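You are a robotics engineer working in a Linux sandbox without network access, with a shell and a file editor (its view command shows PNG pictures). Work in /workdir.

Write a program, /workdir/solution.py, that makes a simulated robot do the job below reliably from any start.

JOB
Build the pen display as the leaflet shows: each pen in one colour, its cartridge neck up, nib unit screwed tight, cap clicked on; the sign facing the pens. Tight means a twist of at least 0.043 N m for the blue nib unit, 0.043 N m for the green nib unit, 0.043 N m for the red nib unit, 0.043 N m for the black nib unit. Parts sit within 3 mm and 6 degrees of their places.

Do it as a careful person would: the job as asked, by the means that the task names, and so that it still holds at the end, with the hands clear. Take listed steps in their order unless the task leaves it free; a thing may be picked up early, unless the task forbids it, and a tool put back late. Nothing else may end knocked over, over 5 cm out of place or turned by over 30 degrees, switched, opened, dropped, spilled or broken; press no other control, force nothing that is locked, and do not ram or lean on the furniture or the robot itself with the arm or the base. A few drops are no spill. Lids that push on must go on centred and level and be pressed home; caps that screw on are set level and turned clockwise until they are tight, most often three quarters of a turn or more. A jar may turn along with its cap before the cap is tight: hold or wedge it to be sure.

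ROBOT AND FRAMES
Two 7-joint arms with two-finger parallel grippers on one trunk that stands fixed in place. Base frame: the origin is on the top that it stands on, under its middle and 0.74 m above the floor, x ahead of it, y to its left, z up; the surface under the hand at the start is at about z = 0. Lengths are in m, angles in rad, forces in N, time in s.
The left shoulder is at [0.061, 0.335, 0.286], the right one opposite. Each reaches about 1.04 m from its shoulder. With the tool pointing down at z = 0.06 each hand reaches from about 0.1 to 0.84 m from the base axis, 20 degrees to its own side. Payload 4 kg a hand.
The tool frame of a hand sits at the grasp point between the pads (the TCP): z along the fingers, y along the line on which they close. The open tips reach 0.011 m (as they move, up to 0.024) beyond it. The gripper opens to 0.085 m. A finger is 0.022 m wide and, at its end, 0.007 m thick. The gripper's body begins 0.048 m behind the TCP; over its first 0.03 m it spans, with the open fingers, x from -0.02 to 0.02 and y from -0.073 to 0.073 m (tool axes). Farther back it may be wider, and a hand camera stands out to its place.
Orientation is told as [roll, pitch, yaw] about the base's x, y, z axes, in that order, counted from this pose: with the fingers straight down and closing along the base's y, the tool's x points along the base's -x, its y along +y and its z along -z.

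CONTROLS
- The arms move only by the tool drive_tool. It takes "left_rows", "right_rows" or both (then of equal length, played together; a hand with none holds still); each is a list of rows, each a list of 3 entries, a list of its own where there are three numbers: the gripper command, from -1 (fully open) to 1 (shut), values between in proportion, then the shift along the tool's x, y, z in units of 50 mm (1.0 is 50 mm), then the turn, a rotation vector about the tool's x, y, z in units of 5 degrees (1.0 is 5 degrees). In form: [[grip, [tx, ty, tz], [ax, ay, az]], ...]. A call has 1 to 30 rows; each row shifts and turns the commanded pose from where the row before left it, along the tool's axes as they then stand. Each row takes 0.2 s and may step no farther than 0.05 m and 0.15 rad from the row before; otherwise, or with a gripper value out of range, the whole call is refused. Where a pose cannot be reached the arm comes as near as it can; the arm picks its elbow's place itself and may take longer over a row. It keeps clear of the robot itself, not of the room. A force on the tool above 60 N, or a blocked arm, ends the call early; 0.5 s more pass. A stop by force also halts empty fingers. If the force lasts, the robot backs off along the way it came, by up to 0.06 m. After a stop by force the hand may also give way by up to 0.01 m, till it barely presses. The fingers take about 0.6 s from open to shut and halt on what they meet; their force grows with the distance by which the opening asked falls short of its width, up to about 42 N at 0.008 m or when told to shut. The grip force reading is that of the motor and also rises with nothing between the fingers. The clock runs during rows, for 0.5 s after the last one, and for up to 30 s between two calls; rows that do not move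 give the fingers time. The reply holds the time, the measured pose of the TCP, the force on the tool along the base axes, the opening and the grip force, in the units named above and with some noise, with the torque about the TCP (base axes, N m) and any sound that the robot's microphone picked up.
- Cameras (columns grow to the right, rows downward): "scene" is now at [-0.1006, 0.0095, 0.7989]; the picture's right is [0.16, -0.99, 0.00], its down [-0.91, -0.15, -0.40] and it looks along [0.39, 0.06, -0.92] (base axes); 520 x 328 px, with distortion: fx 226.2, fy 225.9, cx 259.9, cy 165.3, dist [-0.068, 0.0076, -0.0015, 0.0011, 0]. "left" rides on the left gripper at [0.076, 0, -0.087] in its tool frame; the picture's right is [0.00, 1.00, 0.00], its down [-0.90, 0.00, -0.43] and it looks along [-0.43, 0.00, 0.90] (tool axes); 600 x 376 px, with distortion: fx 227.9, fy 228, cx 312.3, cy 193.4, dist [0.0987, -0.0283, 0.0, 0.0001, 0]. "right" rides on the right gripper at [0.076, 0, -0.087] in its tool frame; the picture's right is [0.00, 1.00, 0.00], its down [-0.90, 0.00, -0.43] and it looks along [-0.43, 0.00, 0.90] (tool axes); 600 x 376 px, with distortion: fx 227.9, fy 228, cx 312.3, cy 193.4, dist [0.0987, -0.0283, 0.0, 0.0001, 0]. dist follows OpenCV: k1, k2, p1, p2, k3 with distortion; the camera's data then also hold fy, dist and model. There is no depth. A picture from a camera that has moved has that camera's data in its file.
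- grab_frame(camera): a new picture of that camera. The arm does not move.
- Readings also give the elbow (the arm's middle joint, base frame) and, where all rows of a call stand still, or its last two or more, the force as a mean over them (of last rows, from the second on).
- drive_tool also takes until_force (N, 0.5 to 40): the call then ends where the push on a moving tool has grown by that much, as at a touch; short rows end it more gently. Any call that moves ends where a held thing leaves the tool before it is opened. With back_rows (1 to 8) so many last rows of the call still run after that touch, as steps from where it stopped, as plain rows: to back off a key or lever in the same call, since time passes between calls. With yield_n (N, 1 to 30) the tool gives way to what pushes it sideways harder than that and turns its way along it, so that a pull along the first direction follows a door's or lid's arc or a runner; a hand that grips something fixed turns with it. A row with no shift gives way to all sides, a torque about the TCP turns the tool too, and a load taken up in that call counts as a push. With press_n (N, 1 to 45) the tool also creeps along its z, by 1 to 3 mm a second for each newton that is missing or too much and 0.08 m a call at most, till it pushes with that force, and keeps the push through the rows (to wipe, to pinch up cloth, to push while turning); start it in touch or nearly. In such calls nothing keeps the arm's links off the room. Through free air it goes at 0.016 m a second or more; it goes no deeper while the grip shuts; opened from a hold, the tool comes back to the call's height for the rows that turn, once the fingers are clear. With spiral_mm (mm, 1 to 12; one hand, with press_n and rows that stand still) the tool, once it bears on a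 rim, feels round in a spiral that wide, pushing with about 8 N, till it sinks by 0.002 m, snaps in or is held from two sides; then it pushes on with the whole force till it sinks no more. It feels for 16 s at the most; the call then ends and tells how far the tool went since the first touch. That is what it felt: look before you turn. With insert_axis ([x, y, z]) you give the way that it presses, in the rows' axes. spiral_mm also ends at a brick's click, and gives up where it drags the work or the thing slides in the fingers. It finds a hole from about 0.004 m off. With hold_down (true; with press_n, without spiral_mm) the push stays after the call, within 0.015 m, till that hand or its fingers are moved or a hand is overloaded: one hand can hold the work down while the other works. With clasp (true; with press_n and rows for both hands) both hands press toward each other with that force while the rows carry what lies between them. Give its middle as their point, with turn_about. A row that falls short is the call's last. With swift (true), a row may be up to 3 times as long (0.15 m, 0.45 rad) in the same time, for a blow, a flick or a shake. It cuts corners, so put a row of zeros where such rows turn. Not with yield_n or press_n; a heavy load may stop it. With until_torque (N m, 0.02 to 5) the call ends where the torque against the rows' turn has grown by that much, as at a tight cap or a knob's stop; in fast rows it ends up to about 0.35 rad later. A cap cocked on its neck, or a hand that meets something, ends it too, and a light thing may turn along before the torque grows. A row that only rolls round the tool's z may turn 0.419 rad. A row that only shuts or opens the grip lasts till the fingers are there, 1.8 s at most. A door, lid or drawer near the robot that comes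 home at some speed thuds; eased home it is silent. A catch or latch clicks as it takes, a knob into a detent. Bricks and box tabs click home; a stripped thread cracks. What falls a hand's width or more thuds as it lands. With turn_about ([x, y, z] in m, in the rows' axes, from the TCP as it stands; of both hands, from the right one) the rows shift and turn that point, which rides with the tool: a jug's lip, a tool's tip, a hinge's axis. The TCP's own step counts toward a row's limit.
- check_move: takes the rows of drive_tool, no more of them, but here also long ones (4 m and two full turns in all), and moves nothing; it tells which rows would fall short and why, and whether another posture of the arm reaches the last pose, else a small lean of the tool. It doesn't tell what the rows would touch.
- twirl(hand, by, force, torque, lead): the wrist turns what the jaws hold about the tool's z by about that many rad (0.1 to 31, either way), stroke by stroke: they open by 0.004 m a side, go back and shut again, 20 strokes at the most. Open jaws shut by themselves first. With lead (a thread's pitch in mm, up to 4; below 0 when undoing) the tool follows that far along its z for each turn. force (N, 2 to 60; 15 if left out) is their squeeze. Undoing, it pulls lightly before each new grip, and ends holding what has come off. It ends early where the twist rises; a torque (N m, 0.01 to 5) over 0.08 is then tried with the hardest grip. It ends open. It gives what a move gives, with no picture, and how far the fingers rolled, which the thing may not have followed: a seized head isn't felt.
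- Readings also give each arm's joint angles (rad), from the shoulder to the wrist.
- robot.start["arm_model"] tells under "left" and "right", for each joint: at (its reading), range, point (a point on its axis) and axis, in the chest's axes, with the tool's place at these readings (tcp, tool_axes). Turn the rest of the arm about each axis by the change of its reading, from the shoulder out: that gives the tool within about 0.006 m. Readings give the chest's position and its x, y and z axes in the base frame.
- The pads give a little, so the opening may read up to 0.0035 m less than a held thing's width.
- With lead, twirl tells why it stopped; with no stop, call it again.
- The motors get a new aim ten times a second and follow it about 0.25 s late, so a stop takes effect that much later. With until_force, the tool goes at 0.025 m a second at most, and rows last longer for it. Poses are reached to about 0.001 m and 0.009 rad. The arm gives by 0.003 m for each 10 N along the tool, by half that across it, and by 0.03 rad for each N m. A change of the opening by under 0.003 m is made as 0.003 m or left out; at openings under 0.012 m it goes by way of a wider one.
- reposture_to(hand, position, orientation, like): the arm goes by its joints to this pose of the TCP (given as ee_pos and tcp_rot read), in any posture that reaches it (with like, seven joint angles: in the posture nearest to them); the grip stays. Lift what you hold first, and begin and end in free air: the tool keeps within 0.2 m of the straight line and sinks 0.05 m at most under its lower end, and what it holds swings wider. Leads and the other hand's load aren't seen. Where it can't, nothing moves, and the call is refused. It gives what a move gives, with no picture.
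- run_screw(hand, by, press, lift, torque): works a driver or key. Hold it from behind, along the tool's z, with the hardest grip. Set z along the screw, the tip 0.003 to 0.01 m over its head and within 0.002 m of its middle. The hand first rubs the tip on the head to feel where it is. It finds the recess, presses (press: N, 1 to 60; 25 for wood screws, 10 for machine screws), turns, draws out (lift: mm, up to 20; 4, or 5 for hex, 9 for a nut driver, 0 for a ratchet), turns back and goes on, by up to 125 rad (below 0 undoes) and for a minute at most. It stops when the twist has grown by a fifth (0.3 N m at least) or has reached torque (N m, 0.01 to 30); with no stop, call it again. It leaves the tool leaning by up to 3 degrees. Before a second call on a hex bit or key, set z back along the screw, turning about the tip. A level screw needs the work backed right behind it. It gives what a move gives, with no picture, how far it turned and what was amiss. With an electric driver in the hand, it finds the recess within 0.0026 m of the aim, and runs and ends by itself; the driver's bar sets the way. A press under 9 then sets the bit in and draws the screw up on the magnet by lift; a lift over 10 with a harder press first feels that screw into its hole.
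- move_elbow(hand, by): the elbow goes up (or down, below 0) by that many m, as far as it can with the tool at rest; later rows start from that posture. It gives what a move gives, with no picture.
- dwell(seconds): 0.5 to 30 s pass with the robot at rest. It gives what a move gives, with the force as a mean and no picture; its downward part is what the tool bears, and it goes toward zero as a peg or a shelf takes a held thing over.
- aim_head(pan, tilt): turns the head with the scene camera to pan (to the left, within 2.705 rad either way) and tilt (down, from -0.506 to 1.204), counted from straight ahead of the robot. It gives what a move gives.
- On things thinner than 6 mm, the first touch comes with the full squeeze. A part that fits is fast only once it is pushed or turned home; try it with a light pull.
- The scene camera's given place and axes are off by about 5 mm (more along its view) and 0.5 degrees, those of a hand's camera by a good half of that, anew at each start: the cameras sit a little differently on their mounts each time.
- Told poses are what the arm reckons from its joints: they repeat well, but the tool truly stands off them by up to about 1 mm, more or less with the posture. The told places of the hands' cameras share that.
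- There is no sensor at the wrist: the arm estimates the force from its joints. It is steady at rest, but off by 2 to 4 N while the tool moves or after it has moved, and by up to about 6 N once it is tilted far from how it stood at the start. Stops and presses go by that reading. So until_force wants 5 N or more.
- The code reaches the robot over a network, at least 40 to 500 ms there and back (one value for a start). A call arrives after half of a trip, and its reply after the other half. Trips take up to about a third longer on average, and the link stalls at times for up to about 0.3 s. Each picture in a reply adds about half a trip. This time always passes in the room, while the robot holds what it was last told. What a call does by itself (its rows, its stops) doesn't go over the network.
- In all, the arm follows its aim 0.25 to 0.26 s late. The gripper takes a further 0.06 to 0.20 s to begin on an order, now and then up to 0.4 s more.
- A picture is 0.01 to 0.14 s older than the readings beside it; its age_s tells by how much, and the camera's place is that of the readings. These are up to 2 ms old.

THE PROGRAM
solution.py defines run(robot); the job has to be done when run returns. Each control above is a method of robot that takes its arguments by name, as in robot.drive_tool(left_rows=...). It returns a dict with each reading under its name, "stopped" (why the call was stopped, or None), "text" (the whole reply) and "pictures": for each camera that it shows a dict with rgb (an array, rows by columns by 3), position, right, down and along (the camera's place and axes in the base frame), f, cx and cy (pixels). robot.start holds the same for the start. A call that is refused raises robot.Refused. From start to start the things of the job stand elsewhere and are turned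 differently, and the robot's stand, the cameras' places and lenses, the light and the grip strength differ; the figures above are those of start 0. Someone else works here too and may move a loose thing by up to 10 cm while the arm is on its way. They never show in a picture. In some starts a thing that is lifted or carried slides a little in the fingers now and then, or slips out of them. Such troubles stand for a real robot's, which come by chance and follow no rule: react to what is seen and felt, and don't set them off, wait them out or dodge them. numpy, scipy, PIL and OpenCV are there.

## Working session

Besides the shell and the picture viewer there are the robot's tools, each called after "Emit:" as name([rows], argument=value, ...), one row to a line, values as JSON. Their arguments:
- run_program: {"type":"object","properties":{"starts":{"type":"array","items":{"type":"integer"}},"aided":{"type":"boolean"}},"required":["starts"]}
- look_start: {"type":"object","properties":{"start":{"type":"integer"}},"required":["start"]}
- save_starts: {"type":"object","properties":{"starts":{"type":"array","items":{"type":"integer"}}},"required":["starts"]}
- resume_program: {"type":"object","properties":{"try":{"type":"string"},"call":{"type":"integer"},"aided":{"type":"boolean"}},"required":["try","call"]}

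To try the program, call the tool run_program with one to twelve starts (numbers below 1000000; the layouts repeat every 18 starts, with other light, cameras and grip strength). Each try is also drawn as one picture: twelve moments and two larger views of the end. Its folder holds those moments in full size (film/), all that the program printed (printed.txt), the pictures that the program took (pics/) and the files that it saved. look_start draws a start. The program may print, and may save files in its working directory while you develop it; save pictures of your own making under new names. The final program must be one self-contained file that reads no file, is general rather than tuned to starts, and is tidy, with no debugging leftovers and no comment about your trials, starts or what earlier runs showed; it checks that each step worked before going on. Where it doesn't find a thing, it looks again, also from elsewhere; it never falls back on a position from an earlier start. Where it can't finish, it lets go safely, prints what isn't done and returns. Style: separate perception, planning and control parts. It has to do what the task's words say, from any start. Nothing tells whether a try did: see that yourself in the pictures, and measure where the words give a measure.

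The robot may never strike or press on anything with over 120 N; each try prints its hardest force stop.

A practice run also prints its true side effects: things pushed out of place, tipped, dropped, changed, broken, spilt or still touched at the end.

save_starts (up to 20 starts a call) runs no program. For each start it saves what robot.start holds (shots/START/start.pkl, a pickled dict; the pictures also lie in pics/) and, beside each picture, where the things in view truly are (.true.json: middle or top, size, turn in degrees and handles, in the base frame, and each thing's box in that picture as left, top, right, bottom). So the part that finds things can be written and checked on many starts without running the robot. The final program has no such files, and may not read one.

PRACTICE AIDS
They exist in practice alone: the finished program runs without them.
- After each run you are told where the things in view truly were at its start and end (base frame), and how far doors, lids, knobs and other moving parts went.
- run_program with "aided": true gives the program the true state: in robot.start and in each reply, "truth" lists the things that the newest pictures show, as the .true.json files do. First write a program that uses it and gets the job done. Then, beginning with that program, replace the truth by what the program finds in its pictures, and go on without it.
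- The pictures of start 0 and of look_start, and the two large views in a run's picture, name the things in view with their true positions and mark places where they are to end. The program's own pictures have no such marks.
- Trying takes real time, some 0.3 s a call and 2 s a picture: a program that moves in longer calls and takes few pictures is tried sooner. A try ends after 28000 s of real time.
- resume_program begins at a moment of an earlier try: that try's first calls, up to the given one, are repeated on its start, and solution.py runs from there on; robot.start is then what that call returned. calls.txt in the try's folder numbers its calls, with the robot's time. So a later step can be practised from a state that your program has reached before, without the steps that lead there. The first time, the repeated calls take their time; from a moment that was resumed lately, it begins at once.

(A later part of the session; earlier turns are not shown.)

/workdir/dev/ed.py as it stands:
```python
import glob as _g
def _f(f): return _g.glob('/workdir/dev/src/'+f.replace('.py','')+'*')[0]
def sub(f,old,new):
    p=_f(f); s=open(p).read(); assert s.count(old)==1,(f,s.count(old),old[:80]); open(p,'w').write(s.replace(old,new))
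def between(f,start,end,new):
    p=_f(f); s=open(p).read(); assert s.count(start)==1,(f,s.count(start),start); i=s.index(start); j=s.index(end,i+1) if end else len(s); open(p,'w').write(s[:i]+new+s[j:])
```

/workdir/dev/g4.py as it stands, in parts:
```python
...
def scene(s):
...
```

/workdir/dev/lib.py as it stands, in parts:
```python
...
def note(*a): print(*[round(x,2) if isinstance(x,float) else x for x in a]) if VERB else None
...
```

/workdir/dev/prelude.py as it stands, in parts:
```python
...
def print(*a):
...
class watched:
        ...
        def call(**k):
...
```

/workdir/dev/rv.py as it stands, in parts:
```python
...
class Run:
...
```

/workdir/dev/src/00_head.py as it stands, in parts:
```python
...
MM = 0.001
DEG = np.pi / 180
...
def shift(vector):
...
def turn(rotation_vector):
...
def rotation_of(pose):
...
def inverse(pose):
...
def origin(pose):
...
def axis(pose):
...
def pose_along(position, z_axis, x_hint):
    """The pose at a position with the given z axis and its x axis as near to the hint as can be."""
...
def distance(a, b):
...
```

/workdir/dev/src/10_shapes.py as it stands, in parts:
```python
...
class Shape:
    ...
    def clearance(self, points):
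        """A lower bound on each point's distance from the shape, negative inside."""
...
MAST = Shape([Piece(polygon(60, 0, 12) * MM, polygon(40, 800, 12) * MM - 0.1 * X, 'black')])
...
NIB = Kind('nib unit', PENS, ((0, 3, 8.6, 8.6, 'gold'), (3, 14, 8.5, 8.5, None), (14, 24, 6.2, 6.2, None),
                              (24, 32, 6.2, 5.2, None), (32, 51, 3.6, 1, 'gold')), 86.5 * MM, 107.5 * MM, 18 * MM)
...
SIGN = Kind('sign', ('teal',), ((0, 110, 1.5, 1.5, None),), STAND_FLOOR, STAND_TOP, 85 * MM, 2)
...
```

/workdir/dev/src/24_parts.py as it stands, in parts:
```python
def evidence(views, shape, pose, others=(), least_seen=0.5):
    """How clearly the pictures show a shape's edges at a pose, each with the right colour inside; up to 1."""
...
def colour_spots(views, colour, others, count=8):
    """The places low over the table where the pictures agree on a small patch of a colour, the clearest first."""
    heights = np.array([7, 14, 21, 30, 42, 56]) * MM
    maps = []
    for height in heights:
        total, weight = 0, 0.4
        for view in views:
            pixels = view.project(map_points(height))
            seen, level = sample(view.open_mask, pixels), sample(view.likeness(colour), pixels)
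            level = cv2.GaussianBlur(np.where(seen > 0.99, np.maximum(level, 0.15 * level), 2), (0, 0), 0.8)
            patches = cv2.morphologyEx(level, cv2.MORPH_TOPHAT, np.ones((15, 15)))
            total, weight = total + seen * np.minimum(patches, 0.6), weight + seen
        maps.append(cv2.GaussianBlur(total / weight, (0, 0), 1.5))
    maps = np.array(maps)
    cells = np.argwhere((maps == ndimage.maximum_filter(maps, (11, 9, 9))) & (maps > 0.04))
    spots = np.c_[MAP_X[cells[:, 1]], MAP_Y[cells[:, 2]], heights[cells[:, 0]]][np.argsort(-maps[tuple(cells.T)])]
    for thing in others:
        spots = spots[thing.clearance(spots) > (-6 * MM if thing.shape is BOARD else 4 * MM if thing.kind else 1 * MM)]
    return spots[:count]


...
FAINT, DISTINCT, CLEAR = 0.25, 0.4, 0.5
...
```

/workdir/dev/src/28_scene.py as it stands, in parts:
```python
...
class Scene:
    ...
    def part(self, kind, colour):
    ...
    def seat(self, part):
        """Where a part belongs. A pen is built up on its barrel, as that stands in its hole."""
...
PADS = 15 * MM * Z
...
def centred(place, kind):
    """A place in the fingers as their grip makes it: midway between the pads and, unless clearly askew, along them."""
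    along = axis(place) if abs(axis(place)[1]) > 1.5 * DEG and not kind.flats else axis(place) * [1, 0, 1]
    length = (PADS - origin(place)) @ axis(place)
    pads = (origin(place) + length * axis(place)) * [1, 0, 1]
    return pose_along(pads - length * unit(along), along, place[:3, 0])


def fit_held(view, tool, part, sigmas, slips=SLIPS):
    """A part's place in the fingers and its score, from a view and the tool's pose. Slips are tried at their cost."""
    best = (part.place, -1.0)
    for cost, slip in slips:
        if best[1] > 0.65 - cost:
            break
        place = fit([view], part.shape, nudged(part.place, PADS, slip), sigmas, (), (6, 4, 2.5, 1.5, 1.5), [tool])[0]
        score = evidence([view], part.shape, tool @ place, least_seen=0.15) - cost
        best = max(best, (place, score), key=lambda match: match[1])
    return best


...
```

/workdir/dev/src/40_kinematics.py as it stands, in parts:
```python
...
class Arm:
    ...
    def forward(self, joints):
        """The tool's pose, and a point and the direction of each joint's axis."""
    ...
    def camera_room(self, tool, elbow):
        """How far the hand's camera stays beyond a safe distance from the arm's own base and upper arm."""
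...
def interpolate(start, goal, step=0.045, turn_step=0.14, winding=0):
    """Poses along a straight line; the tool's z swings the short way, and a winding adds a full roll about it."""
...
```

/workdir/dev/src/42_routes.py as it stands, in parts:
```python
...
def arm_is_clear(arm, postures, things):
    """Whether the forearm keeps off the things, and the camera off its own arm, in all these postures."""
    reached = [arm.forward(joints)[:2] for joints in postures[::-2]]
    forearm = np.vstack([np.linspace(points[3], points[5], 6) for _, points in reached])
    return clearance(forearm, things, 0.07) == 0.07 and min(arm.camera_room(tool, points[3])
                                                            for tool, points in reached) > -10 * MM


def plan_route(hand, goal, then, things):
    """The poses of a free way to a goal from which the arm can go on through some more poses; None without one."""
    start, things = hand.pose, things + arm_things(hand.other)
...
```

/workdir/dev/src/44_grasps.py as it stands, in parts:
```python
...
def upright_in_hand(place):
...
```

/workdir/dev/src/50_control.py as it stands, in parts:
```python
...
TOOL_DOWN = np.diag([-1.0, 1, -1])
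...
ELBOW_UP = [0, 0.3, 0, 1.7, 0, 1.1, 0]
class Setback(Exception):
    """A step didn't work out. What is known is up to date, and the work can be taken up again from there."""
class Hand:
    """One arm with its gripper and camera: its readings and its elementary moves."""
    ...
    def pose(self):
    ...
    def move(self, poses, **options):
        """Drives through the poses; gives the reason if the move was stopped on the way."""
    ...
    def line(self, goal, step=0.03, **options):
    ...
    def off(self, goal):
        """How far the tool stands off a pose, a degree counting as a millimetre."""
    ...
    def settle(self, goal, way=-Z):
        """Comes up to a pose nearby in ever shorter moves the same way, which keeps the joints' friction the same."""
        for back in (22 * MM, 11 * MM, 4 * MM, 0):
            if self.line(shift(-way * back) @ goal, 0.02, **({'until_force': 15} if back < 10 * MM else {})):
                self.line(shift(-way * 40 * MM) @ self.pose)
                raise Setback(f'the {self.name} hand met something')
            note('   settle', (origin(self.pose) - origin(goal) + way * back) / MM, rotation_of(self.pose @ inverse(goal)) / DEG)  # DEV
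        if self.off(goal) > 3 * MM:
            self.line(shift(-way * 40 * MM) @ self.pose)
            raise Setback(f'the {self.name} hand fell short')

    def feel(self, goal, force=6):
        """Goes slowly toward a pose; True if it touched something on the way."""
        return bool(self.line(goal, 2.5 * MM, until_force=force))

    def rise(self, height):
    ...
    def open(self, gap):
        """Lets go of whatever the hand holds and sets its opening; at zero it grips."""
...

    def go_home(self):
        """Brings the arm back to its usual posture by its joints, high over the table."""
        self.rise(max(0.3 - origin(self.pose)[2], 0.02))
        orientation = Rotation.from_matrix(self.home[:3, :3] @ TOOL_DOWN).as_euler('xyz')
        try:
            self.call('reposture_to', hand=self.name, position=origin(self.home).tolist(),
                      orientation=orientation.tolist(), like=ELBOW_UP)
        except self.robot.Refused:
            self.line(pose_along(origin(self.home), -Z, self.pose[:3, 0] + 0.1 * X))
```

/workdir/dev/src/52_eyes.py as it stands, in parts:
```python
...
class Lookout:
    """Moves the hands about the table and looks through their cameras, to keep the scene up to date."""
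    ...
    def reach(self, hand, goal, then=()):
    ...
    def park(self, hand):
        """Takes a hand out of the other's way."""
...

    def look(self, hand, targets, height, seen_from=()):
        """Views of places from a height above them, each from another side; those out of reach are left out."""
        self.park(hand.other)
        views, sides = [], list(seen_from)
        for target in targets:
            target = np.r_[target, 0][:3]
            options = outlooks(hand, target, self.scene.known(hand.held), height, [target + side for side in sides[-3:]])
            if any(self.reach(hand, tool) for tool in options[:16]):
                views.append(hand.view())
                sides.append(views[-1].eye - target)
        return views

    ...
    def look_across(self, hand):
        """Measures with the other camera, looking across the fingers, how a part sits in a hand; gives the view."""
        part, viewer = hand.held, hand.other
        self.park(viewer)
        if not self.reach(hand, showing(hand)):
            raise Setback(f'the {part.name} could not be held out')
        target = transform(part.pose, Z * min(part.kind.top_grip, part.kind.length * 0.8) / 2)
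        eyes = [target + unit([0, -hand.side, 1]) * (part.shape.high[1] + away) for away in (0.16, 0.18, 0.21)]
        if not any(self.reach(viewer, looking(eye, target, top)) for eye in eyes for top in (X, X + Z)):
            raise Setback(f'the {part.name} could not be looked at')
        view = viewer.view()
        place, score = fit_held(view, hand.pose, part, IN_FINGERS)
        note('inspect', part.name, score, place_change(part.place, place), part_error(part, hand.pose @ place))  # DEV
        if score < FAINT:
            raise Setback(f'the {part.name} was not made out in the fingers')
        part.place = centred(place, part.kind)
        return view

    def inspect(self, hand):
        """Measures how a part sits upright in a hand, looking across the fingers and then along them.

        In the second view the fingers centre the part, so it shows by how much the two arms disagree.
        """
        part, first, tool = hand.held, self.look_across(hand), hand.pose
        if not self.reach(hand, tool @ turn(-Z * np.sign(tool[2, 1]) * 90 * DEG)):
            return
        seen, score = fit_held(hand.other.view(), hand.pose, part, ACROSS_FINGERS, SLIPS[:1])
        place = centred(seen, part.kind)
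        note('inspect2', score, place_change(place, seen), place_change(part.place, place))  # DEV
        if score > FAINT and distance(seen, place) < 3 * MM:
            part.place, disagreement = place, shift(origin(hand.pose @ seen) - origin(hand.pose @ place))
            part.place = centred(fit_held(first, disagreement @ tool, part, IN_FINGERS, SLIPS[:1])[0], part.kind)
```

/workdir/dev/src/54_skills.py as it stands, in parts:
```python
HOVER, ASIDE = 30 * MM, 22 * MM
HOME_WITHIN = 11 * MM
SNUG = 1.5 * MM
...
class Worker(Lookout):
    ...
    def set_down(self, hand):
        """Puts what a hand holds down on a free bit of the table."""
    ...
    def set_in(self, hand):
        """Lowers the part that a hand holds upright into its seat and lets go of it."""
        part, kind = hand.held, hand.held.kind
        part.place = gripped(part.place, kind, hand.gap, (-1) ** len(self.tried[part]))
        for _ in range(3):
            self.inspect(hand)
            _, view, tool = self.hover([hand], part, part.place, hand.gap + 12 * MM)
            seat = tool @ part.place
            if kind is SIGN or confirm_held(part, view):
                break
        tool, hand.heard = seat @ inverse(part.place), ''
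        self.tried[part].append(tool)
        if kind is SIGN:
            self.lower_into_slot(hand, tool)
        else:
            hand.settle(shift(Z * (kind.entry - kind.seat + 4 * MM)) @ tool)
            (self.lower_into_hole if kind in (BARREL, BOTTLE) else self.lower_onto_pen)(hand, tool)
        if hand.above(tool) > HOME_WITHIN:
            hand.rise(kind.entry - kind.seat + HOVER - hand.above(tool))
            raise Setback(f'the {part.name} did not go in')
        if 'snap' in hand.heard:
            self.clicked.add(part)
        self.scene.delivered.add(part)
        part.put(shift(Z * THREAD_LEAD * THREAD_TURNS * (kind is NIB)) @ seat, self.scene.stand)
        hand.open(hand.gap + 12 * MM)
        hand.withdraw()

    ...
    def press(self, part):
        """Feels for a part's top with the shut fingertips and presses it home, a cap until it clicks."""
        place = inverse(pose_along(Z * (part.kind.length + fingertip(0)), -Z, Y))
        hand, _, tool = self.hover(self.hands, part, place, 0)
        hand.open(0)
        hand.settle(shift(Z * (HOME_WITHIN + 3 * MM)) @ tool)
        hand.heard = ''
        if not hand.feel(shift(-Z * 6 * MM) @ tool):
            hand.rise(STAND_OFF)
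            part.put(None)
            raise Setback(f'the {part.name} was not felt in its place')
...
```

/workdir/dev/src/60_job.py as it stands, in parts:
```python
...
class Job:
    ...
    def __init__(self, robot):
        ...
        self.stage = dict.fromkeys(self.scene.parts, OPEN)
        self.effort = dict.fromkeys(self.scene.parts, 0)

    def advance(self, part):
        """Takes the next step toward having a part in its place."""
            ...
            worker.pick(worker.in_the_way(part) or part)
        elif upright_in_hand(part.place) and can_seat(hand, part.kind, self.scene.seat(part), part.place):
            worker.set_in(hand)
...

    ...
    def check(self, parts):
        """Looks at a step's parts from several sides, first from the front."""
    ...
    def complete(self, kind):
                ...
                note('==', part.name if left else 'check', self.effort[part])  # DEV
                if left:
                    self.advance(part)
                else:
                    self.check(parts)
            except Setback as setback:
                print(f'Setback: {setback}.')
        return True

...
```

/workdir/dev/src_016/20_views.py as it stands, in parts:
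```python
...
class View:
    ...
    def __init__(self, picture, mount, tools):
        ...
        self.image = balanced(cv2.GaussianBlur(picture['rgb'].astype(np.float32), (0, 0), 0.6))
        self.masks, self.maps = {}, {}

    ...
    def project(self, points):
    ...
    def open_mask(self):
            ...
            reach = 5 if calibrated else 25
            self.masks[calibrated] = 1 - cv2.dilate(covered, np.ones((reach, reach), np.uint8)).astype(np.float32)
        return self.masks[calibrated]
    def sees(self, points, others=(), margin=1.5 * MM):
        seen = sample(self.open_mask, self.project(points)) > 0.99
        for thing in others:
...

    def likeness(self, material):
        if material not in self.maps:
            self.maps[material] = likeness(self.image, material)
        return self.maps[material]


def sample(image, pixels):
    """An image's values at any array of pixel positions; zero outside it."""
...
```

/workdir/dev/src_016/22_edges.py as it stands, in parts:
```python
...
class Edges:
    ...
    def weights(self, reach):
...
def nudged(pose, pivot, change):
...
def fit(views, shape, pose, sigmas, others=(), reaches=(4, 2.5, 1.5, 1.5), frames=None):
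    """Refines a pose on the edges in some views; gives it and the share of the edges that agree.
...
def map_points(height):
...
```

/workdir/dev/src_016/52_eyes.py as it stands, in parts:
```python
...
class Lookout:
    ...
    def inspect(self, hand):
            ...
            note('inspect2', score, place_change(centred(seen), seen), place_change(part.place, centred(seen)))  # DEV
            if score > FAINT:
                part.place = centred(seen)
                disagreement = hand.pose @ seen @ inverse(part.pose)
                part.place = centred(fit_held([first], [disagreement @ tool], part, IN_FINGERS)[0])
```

```bash
cd /workdir/dev; grep -c "slipped out" ../runs/*/log.txt | grep -v ":0"; cat > /tmp/e.py <<'E'
exec(open('/workdir/dev/ed.py').read())
sub('20_views','self.masks, self.maps = {}, {}','self.masks = {}')
sub('20_views','np.ones((reach, reach), np.uint8)).astype(np.float32)','np.ones((reach, reach), np.uint8))')
sub('20_views','seen = sample(self.open_mask, self.project(points)) > 0.99','seen = sample(self.open_mask, self.project(points)) > 0')
sub('20_views','''    def likeness(self, material):
        if material not in self.maps:
            self.maps[material] = likeness(self.image, material)
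        return self.maps[material]
''','''    @functools.lru_cache(maxsize=40)
    def likeness(self, material):
        return likeness(self.image, material)
''')
sub('24_parts','np.where(seen > 0.99, np.maximum','np.where(seen, np.maximum')
sub('24_parts','''    maps = []
    for height in heights:
        total, weight = 0, 0.4
        for view in views:
            pixels = view.project(map_points(height))
''','''    totals, weights = [0] * len(heights), [0.4] * len(heights)
    for view in views:
        for layer, height in enumerate(heights):
            pixels = view.project(map_points(height))
''')
sub('24_parts','''            total, weight = total + seen * np.minimum(patches, 0.6), weight + seen
        maps.append(cv2.GaussianBlur(total / weight, (0, 0), 1.5))
    maps = np.array(maps)
''','''            totals[layer], weights[layer] = totals[layer] + seen * np.minimum(patches, 0.6), weights[layer] + seen
    maps = np.array([cv2.GaussianBlur(total / weight, (0, 0), 1.5) for total, weight in zip(totals, weights)])
''')
sub('54_skills','(kind is NIB)) @ seat, self.scene.stand)','(kind is NIB)) @ self.scene.seat(part), self.scene.stand)')
sub('54_skills','HOME_WITHIN = 11 * MM','HOME_WITHIN = 8.5 * MM')
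sub('54_skills','(HOME_WITHIN + 3 * MM)) @ tool)','(HOME_WITHIN + 5 * MM)) @ tool)')
sub('28_scene','abs(axis(place)[1]) > 1.5 * DEG','abs(axis(place)[1]) > 2.5 * DEG')
sub('28_scene','''        place = fit([view], part.shape, nudged(part.place, PADS, slip), sigmas, (), (6, 4, 2.5, 1.5, 1.5), [tool])[0]
        score = evidence([view], part.shape, tool @ place, least_seen=0.15) - cost
        best = max(best, (place, score), key=lambda match: match[1])
''','''        start = nudged(part.place, PADS, slip)
        place, agreeing = fit([view], part.shape, start, sigmas, (), (6, 4, 2.5, 1.5, 1.5), [tool])
        score = agreeing ** 2 if part.kind is SIGN else evidence([view], part.shape, tool @ place, least_seen=0.15)
        best = max(best, (place, score - cost), key=lambda match: match[1])
''')
sub('42_routes','''    """Whether the forearm keeps off the things, and the camera off its own arm, in all these postures."""
    reached = [arm.forward(joints)[:2] for joints in postures[::-2]]
    forearm = np.vstack([np.linspace(points[3], points[5], 6) for _, points in reached])
    return clearance(forearm, things, 0.07) == 0.07 and min(arm.camera_room(tool, points[3])
                                                            for tool, points in reached) > -10 * MM
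''','''    """Whether the forearm keeps off the things, and the camera off its own arm, in all these postures.

    The robot itself keeps its elbows off the mast.
    """
    reached = [arm.forward(joints)[:2] for joints in postures[::-2]]
    forearm = np.vstack([np.linspace(points[3], points[5], 6) for _, points in reached])
    return (clearance(forearm, [thing for thing in things if thing.shape is not MAST], 0.07) == 0.07
            and min(arm.camera_room(tool, points[3]) for tool, points in reached) > -10 * MM)
''')
between('50_control','        for back in (22 * MM, 11 * MM','    def feel(','''        start = self.pose
        for back, within in ((22 * MM, 6 * MM), (11 * MM, 6 * MM), (4 * MM, 6 * MM), (0, 3 * MM)):
            stop = shift(-way * back) @ goal
            if self.line(stop, 0.02, **({'until_force': 15} if back < 10 * MM else {})):
                self.line(shift(-way * 40 * MM) @ self.pose)
                raise Setback(f'the {self.name} hand met something')
            note('   settle', (origin(self.pose) - origin(goal) + way * back) / MM, rotation_of(self.pose @ inverse(goal)) / DEG)  # DEV
            if self.off(stop) > within:
                self.move(interpolate(self.pose, shift(-way * (22 * MM - back)) @ self.pose))
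                self.line(start)
                raise Setback(f'the {self.name} hand fell short')

''')
between('50_control','    def go_home(self):',None,'''    def reposture(self, pose):
        """Brings the arm by its joints to a pose in free air, in its usual posture; False if that is refused."""
        orientation = Rotation.from_matrix(pose[:3, :3] @ TOOL_DOWN).as_euler('xyz')
        try:
            self.call('reposture_to', hand=self.name, position=origin(pose).tolist(),
                      orientation=orientation.tolist(), like=ELBOW_UP)
        except self.robot.Refused:
            return False
        return True

    def go_home(self):
        """Brings the arm back to its usual place and posture, high over the table."""
        self.rise(max(0.3 - origin(self.pose)[2], 0.02))
        if not self.reposture(self.home):
            self.line(pose_along(origin(self.home), -Z, self.pose[:3, 0] + 0.1 * X))
''')
sub('52_eyes','''    def look(self, hand''','''    def regroup(self):
        """Parks both hands and takes the strain out of the arms' postures."""
        for hand in sorted(self.hands, key=lambda hand: bool(hand.held)):
            self.park(hand)
            if distance(hand.pose, hand.parking) < 0.03:
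                hand.reposture(hand.parking)

    def look(self, hand''')
sub('52_eyes','''        if score < FAINT:
            raise Setback(f'the {part.name} was not made out in the fingers')
        part.place = centred(place, part.kind)
''','''        if score > FAINT:
            part.place = centred(place, part.kind)
        elif part.kind is not SIGN:
            raise Setback(f'the {part.name} was not made out in the fingers')
''')
sub('52_eyes','''        if not self.reach(hand, tool @ turn(-Z''','''        if part.kind is SIGN or not self.reach(hand, tool @ turn(-Z''')
sub('60_job','''        self.effort = dict.fromkeys(self.scene.parts, 0)
''','''        self.effort = dict.fromkeys(self.scene.parts, 0)
        self.setbacks_in_a_row = 0
''')
sub('60_job','''        elif upright_in_hand(part.place) and can_seat''','''        elif self.setbacks_in_a_row >= 5 and part.kind is not SIGN:
            worker.set_down(hand)
        elif upright_in_hand(part.place) and can_seat''')
sub('60_job','''                if left:
                    self.advance(part)
                else:
                    self.check(parts)
            except Setback as setback:
                print(f'Setback: {setback}.')
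''','''                if self.setbacks_in_a_row % 4 == 2:
                    self.worker.regroup()
                if left:
                    self.advance(part)
                else:
                    self.check(parts)
                self.setbacks_in_a_row = 0
            except Setback as setback:
                print(f'Setback: {setback}.')
                self.setbacks_in_a_row += 1
''')
E
python /tmp/e.py; grep -n "open_mask" src/*.py; cat lib.py | head -40
```

```text
../runs/016_start10/log.txt:1
../runs/016_start11/log.txt:1
../runs/016_start3/log.txt:1
src/20_views.py:112:    def open_mask(self):
src/20_views.py:129:        seen = sample(self.open_mask, self.project(points)) > 0
src/22_edges.py:121:        seen = cv2.erode(sample(view.open_mask, pixels), np.ones((3, 3)))
src/24_parts.py:68:            seen, level = sample(view.open_mask, pixels), sample(view.likeness(colour), pixels)
import glob,pickle,time,sys,os
import numpy as np, cv2
np.set_printoptions(suppress=True,precision=2,linewidth=170)
def note(*a): print(*[round(x,2) if isinstance(x,float) else x for x in a]) if VERB else None
VERB=False
def part_error(part,pose): return ''
for _f in sorted(glob.glob('/workdir/dev/src/*.py')):
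    exec(compile(open(_f).read(),_f,'exec'))
STARTS=[0,1,19]+list(range(2,18))
def load(s): return pickle.load(open(sorted(glob.glob(f'/workdir/runs/*_start{s}/data.pkl'))[-1],'rb'))
def tpose(t):
    """true pose, origin at the middle"""
    a=(t['yaw']-90)*DEG; ti=t['tilt']*DEG
    if t['tilt']==0: return shift(t['centre'])@turn(Z*t['yaw']*DEG)
    return pose_along(t['centre'],heading(a)*np.sin(ti)+Z*np.cos(ti),heading(a+np.pi/2))
def rdpose(rd,h):
    p=shift(rd[h+'_ee_pos']); p[:3,:3]=Rotation.from_euler('xyz',rd[h+'_tcp_rot']).as_matrix()@np.diag([-1.,1,-1]); return p
def rawproj(p,P):
    q=(P-p['position'])@np.c_[p['right'],p['down'],p['along']]; x=q[...,:2]/q[...,2:]; r2=(x*x).sum(-1,keepdims=True)
    return x*(1+p['dist'][0]*r2+p['dist'][1]*r2*r2)*p['f']+[p['cx'],p['cy']]
def sheet(ims,cols,name='a'):
    H=max(i.shape[0] for i in ims);W=max(i.shape[1] for i in ims)
    ims=[np.pad(i,((0,H-i.shape[0]),(0,W-i.shape[1]),(0,0))) for i in ims]
    while len(ims)%cols: ims.append(np.zeros_like(ims[0]))
    cv2.imwrite(f'/workdir/pics/{name}.png',np.vstack([np.hstack(ims[i:i+cols]) for i in range(0,len(ims),cols)])[:,:,::-1])
def label(im,t):
    im=np.ascontiguousarray(im); cv2.putText(im,str(t),(3,12),0,0.42,(255,255,0),1); return im
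def views_of(d,mounts=None):
    mounts=mounts or {'left':Mount(),'right':Mount()}; out=[]
    for p in d['pics']:
        if p['tag'] in('away','gripper'): continue
        c=p['cam']; o='left' if c=='right' else 'right'
        v=View(p['pic'],mounts[c],[(rdpose(p['rd'],h),float(np.clip(p['rd'][h+'_finger_gap'],0,OPEN_GAP))) for h in(c,o)]); v.tag=p['tag']; v.cam=c; v.truth={t['name']:t for t in p['truth']}; v.rgb=p['pic']['rgb']; out.append(v)
    return out,mounts
def calibrated(s,M=[]):
    if not M: M.append(pickle.load(open('/workdir/dev/mounts.pkl','rb')))
    d=load(s); V,m=views_of(d)
    for c in m: m[c].correction=M[0][s][c]; m[c].calibrated=True
    return d,V
def err(p,t,sym=360): return np.r_[(origin(p)[:2]-t['centre'][:2])*1000,(yaw_of(p)/DEG-t['yaw']+sym/2)%sym-sym/2]
```

```bash
cd /workdir/dev; export OMP_NUM_THREADS=1 OPENBLAS_NUM_THREADS=1; cat > sv.py <<'E'
"""sv.py RUN...: replay the survey offline"""
exec(open('/workdir/dev/rv.py').read().split("if __name__")[0])
import resource
def survey(run,verbose=True):
    global note
    r=Run(run); calls=sorted(r.V); last=min(r.st['states']) if r.st['states'] else 999; todo=[c for c in calls if c<=last]
    class Rb: start=r.st['model']
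    L=Lookout(Rb); L.park=lambda h:0; L.reach=lambda *a:True
    def view(h):
        v=r.view(todo.pop(0)); assert v.cam==h.name,(v.cam,v.call); v.mount=h.mount; del v.rgb; return v
    Hand.view=view; Hand.line=lambda *a,**k:0
    got=[]; note=lambda *a: got.append(a); t0=time.process_time(); L.survey()
    old=r.scene(calls[0],r.st['states'][last])
    print(run,'cpu %.0f'%(time.process_time()-t0),'MB',resource.getrusage(0).ru_maxrss//1024,'left',len(todo),'changed',[(t.name,None if t.place is None or old.by[t.name].place is None else round(np.linalg.norm(t.centre-old.by[t.name].centre)/MM,1)) for t in L.scene.things if t.place is None or old.by[t.name].place is None or np.linalg.norm(t.centre-old.by[t.name].centre)>1.5*MM])
    return L,got
if sys.argv[0].endswith('sv.py'):
    for a in sys.argv[1:]: survey(a)
E
python sv.py 019_start23 & python sv.py 019_start18; wait
```

```text
019_start18 cpu 38 MB 290 left 0 changed [('orange ink bottle', np.float64(2.5))]
019_start23 cpu 48 MB 294 left 0 changed []
```

```bash
cd /workdir; python dev/build.py dev
```

```text
2442 lines
```

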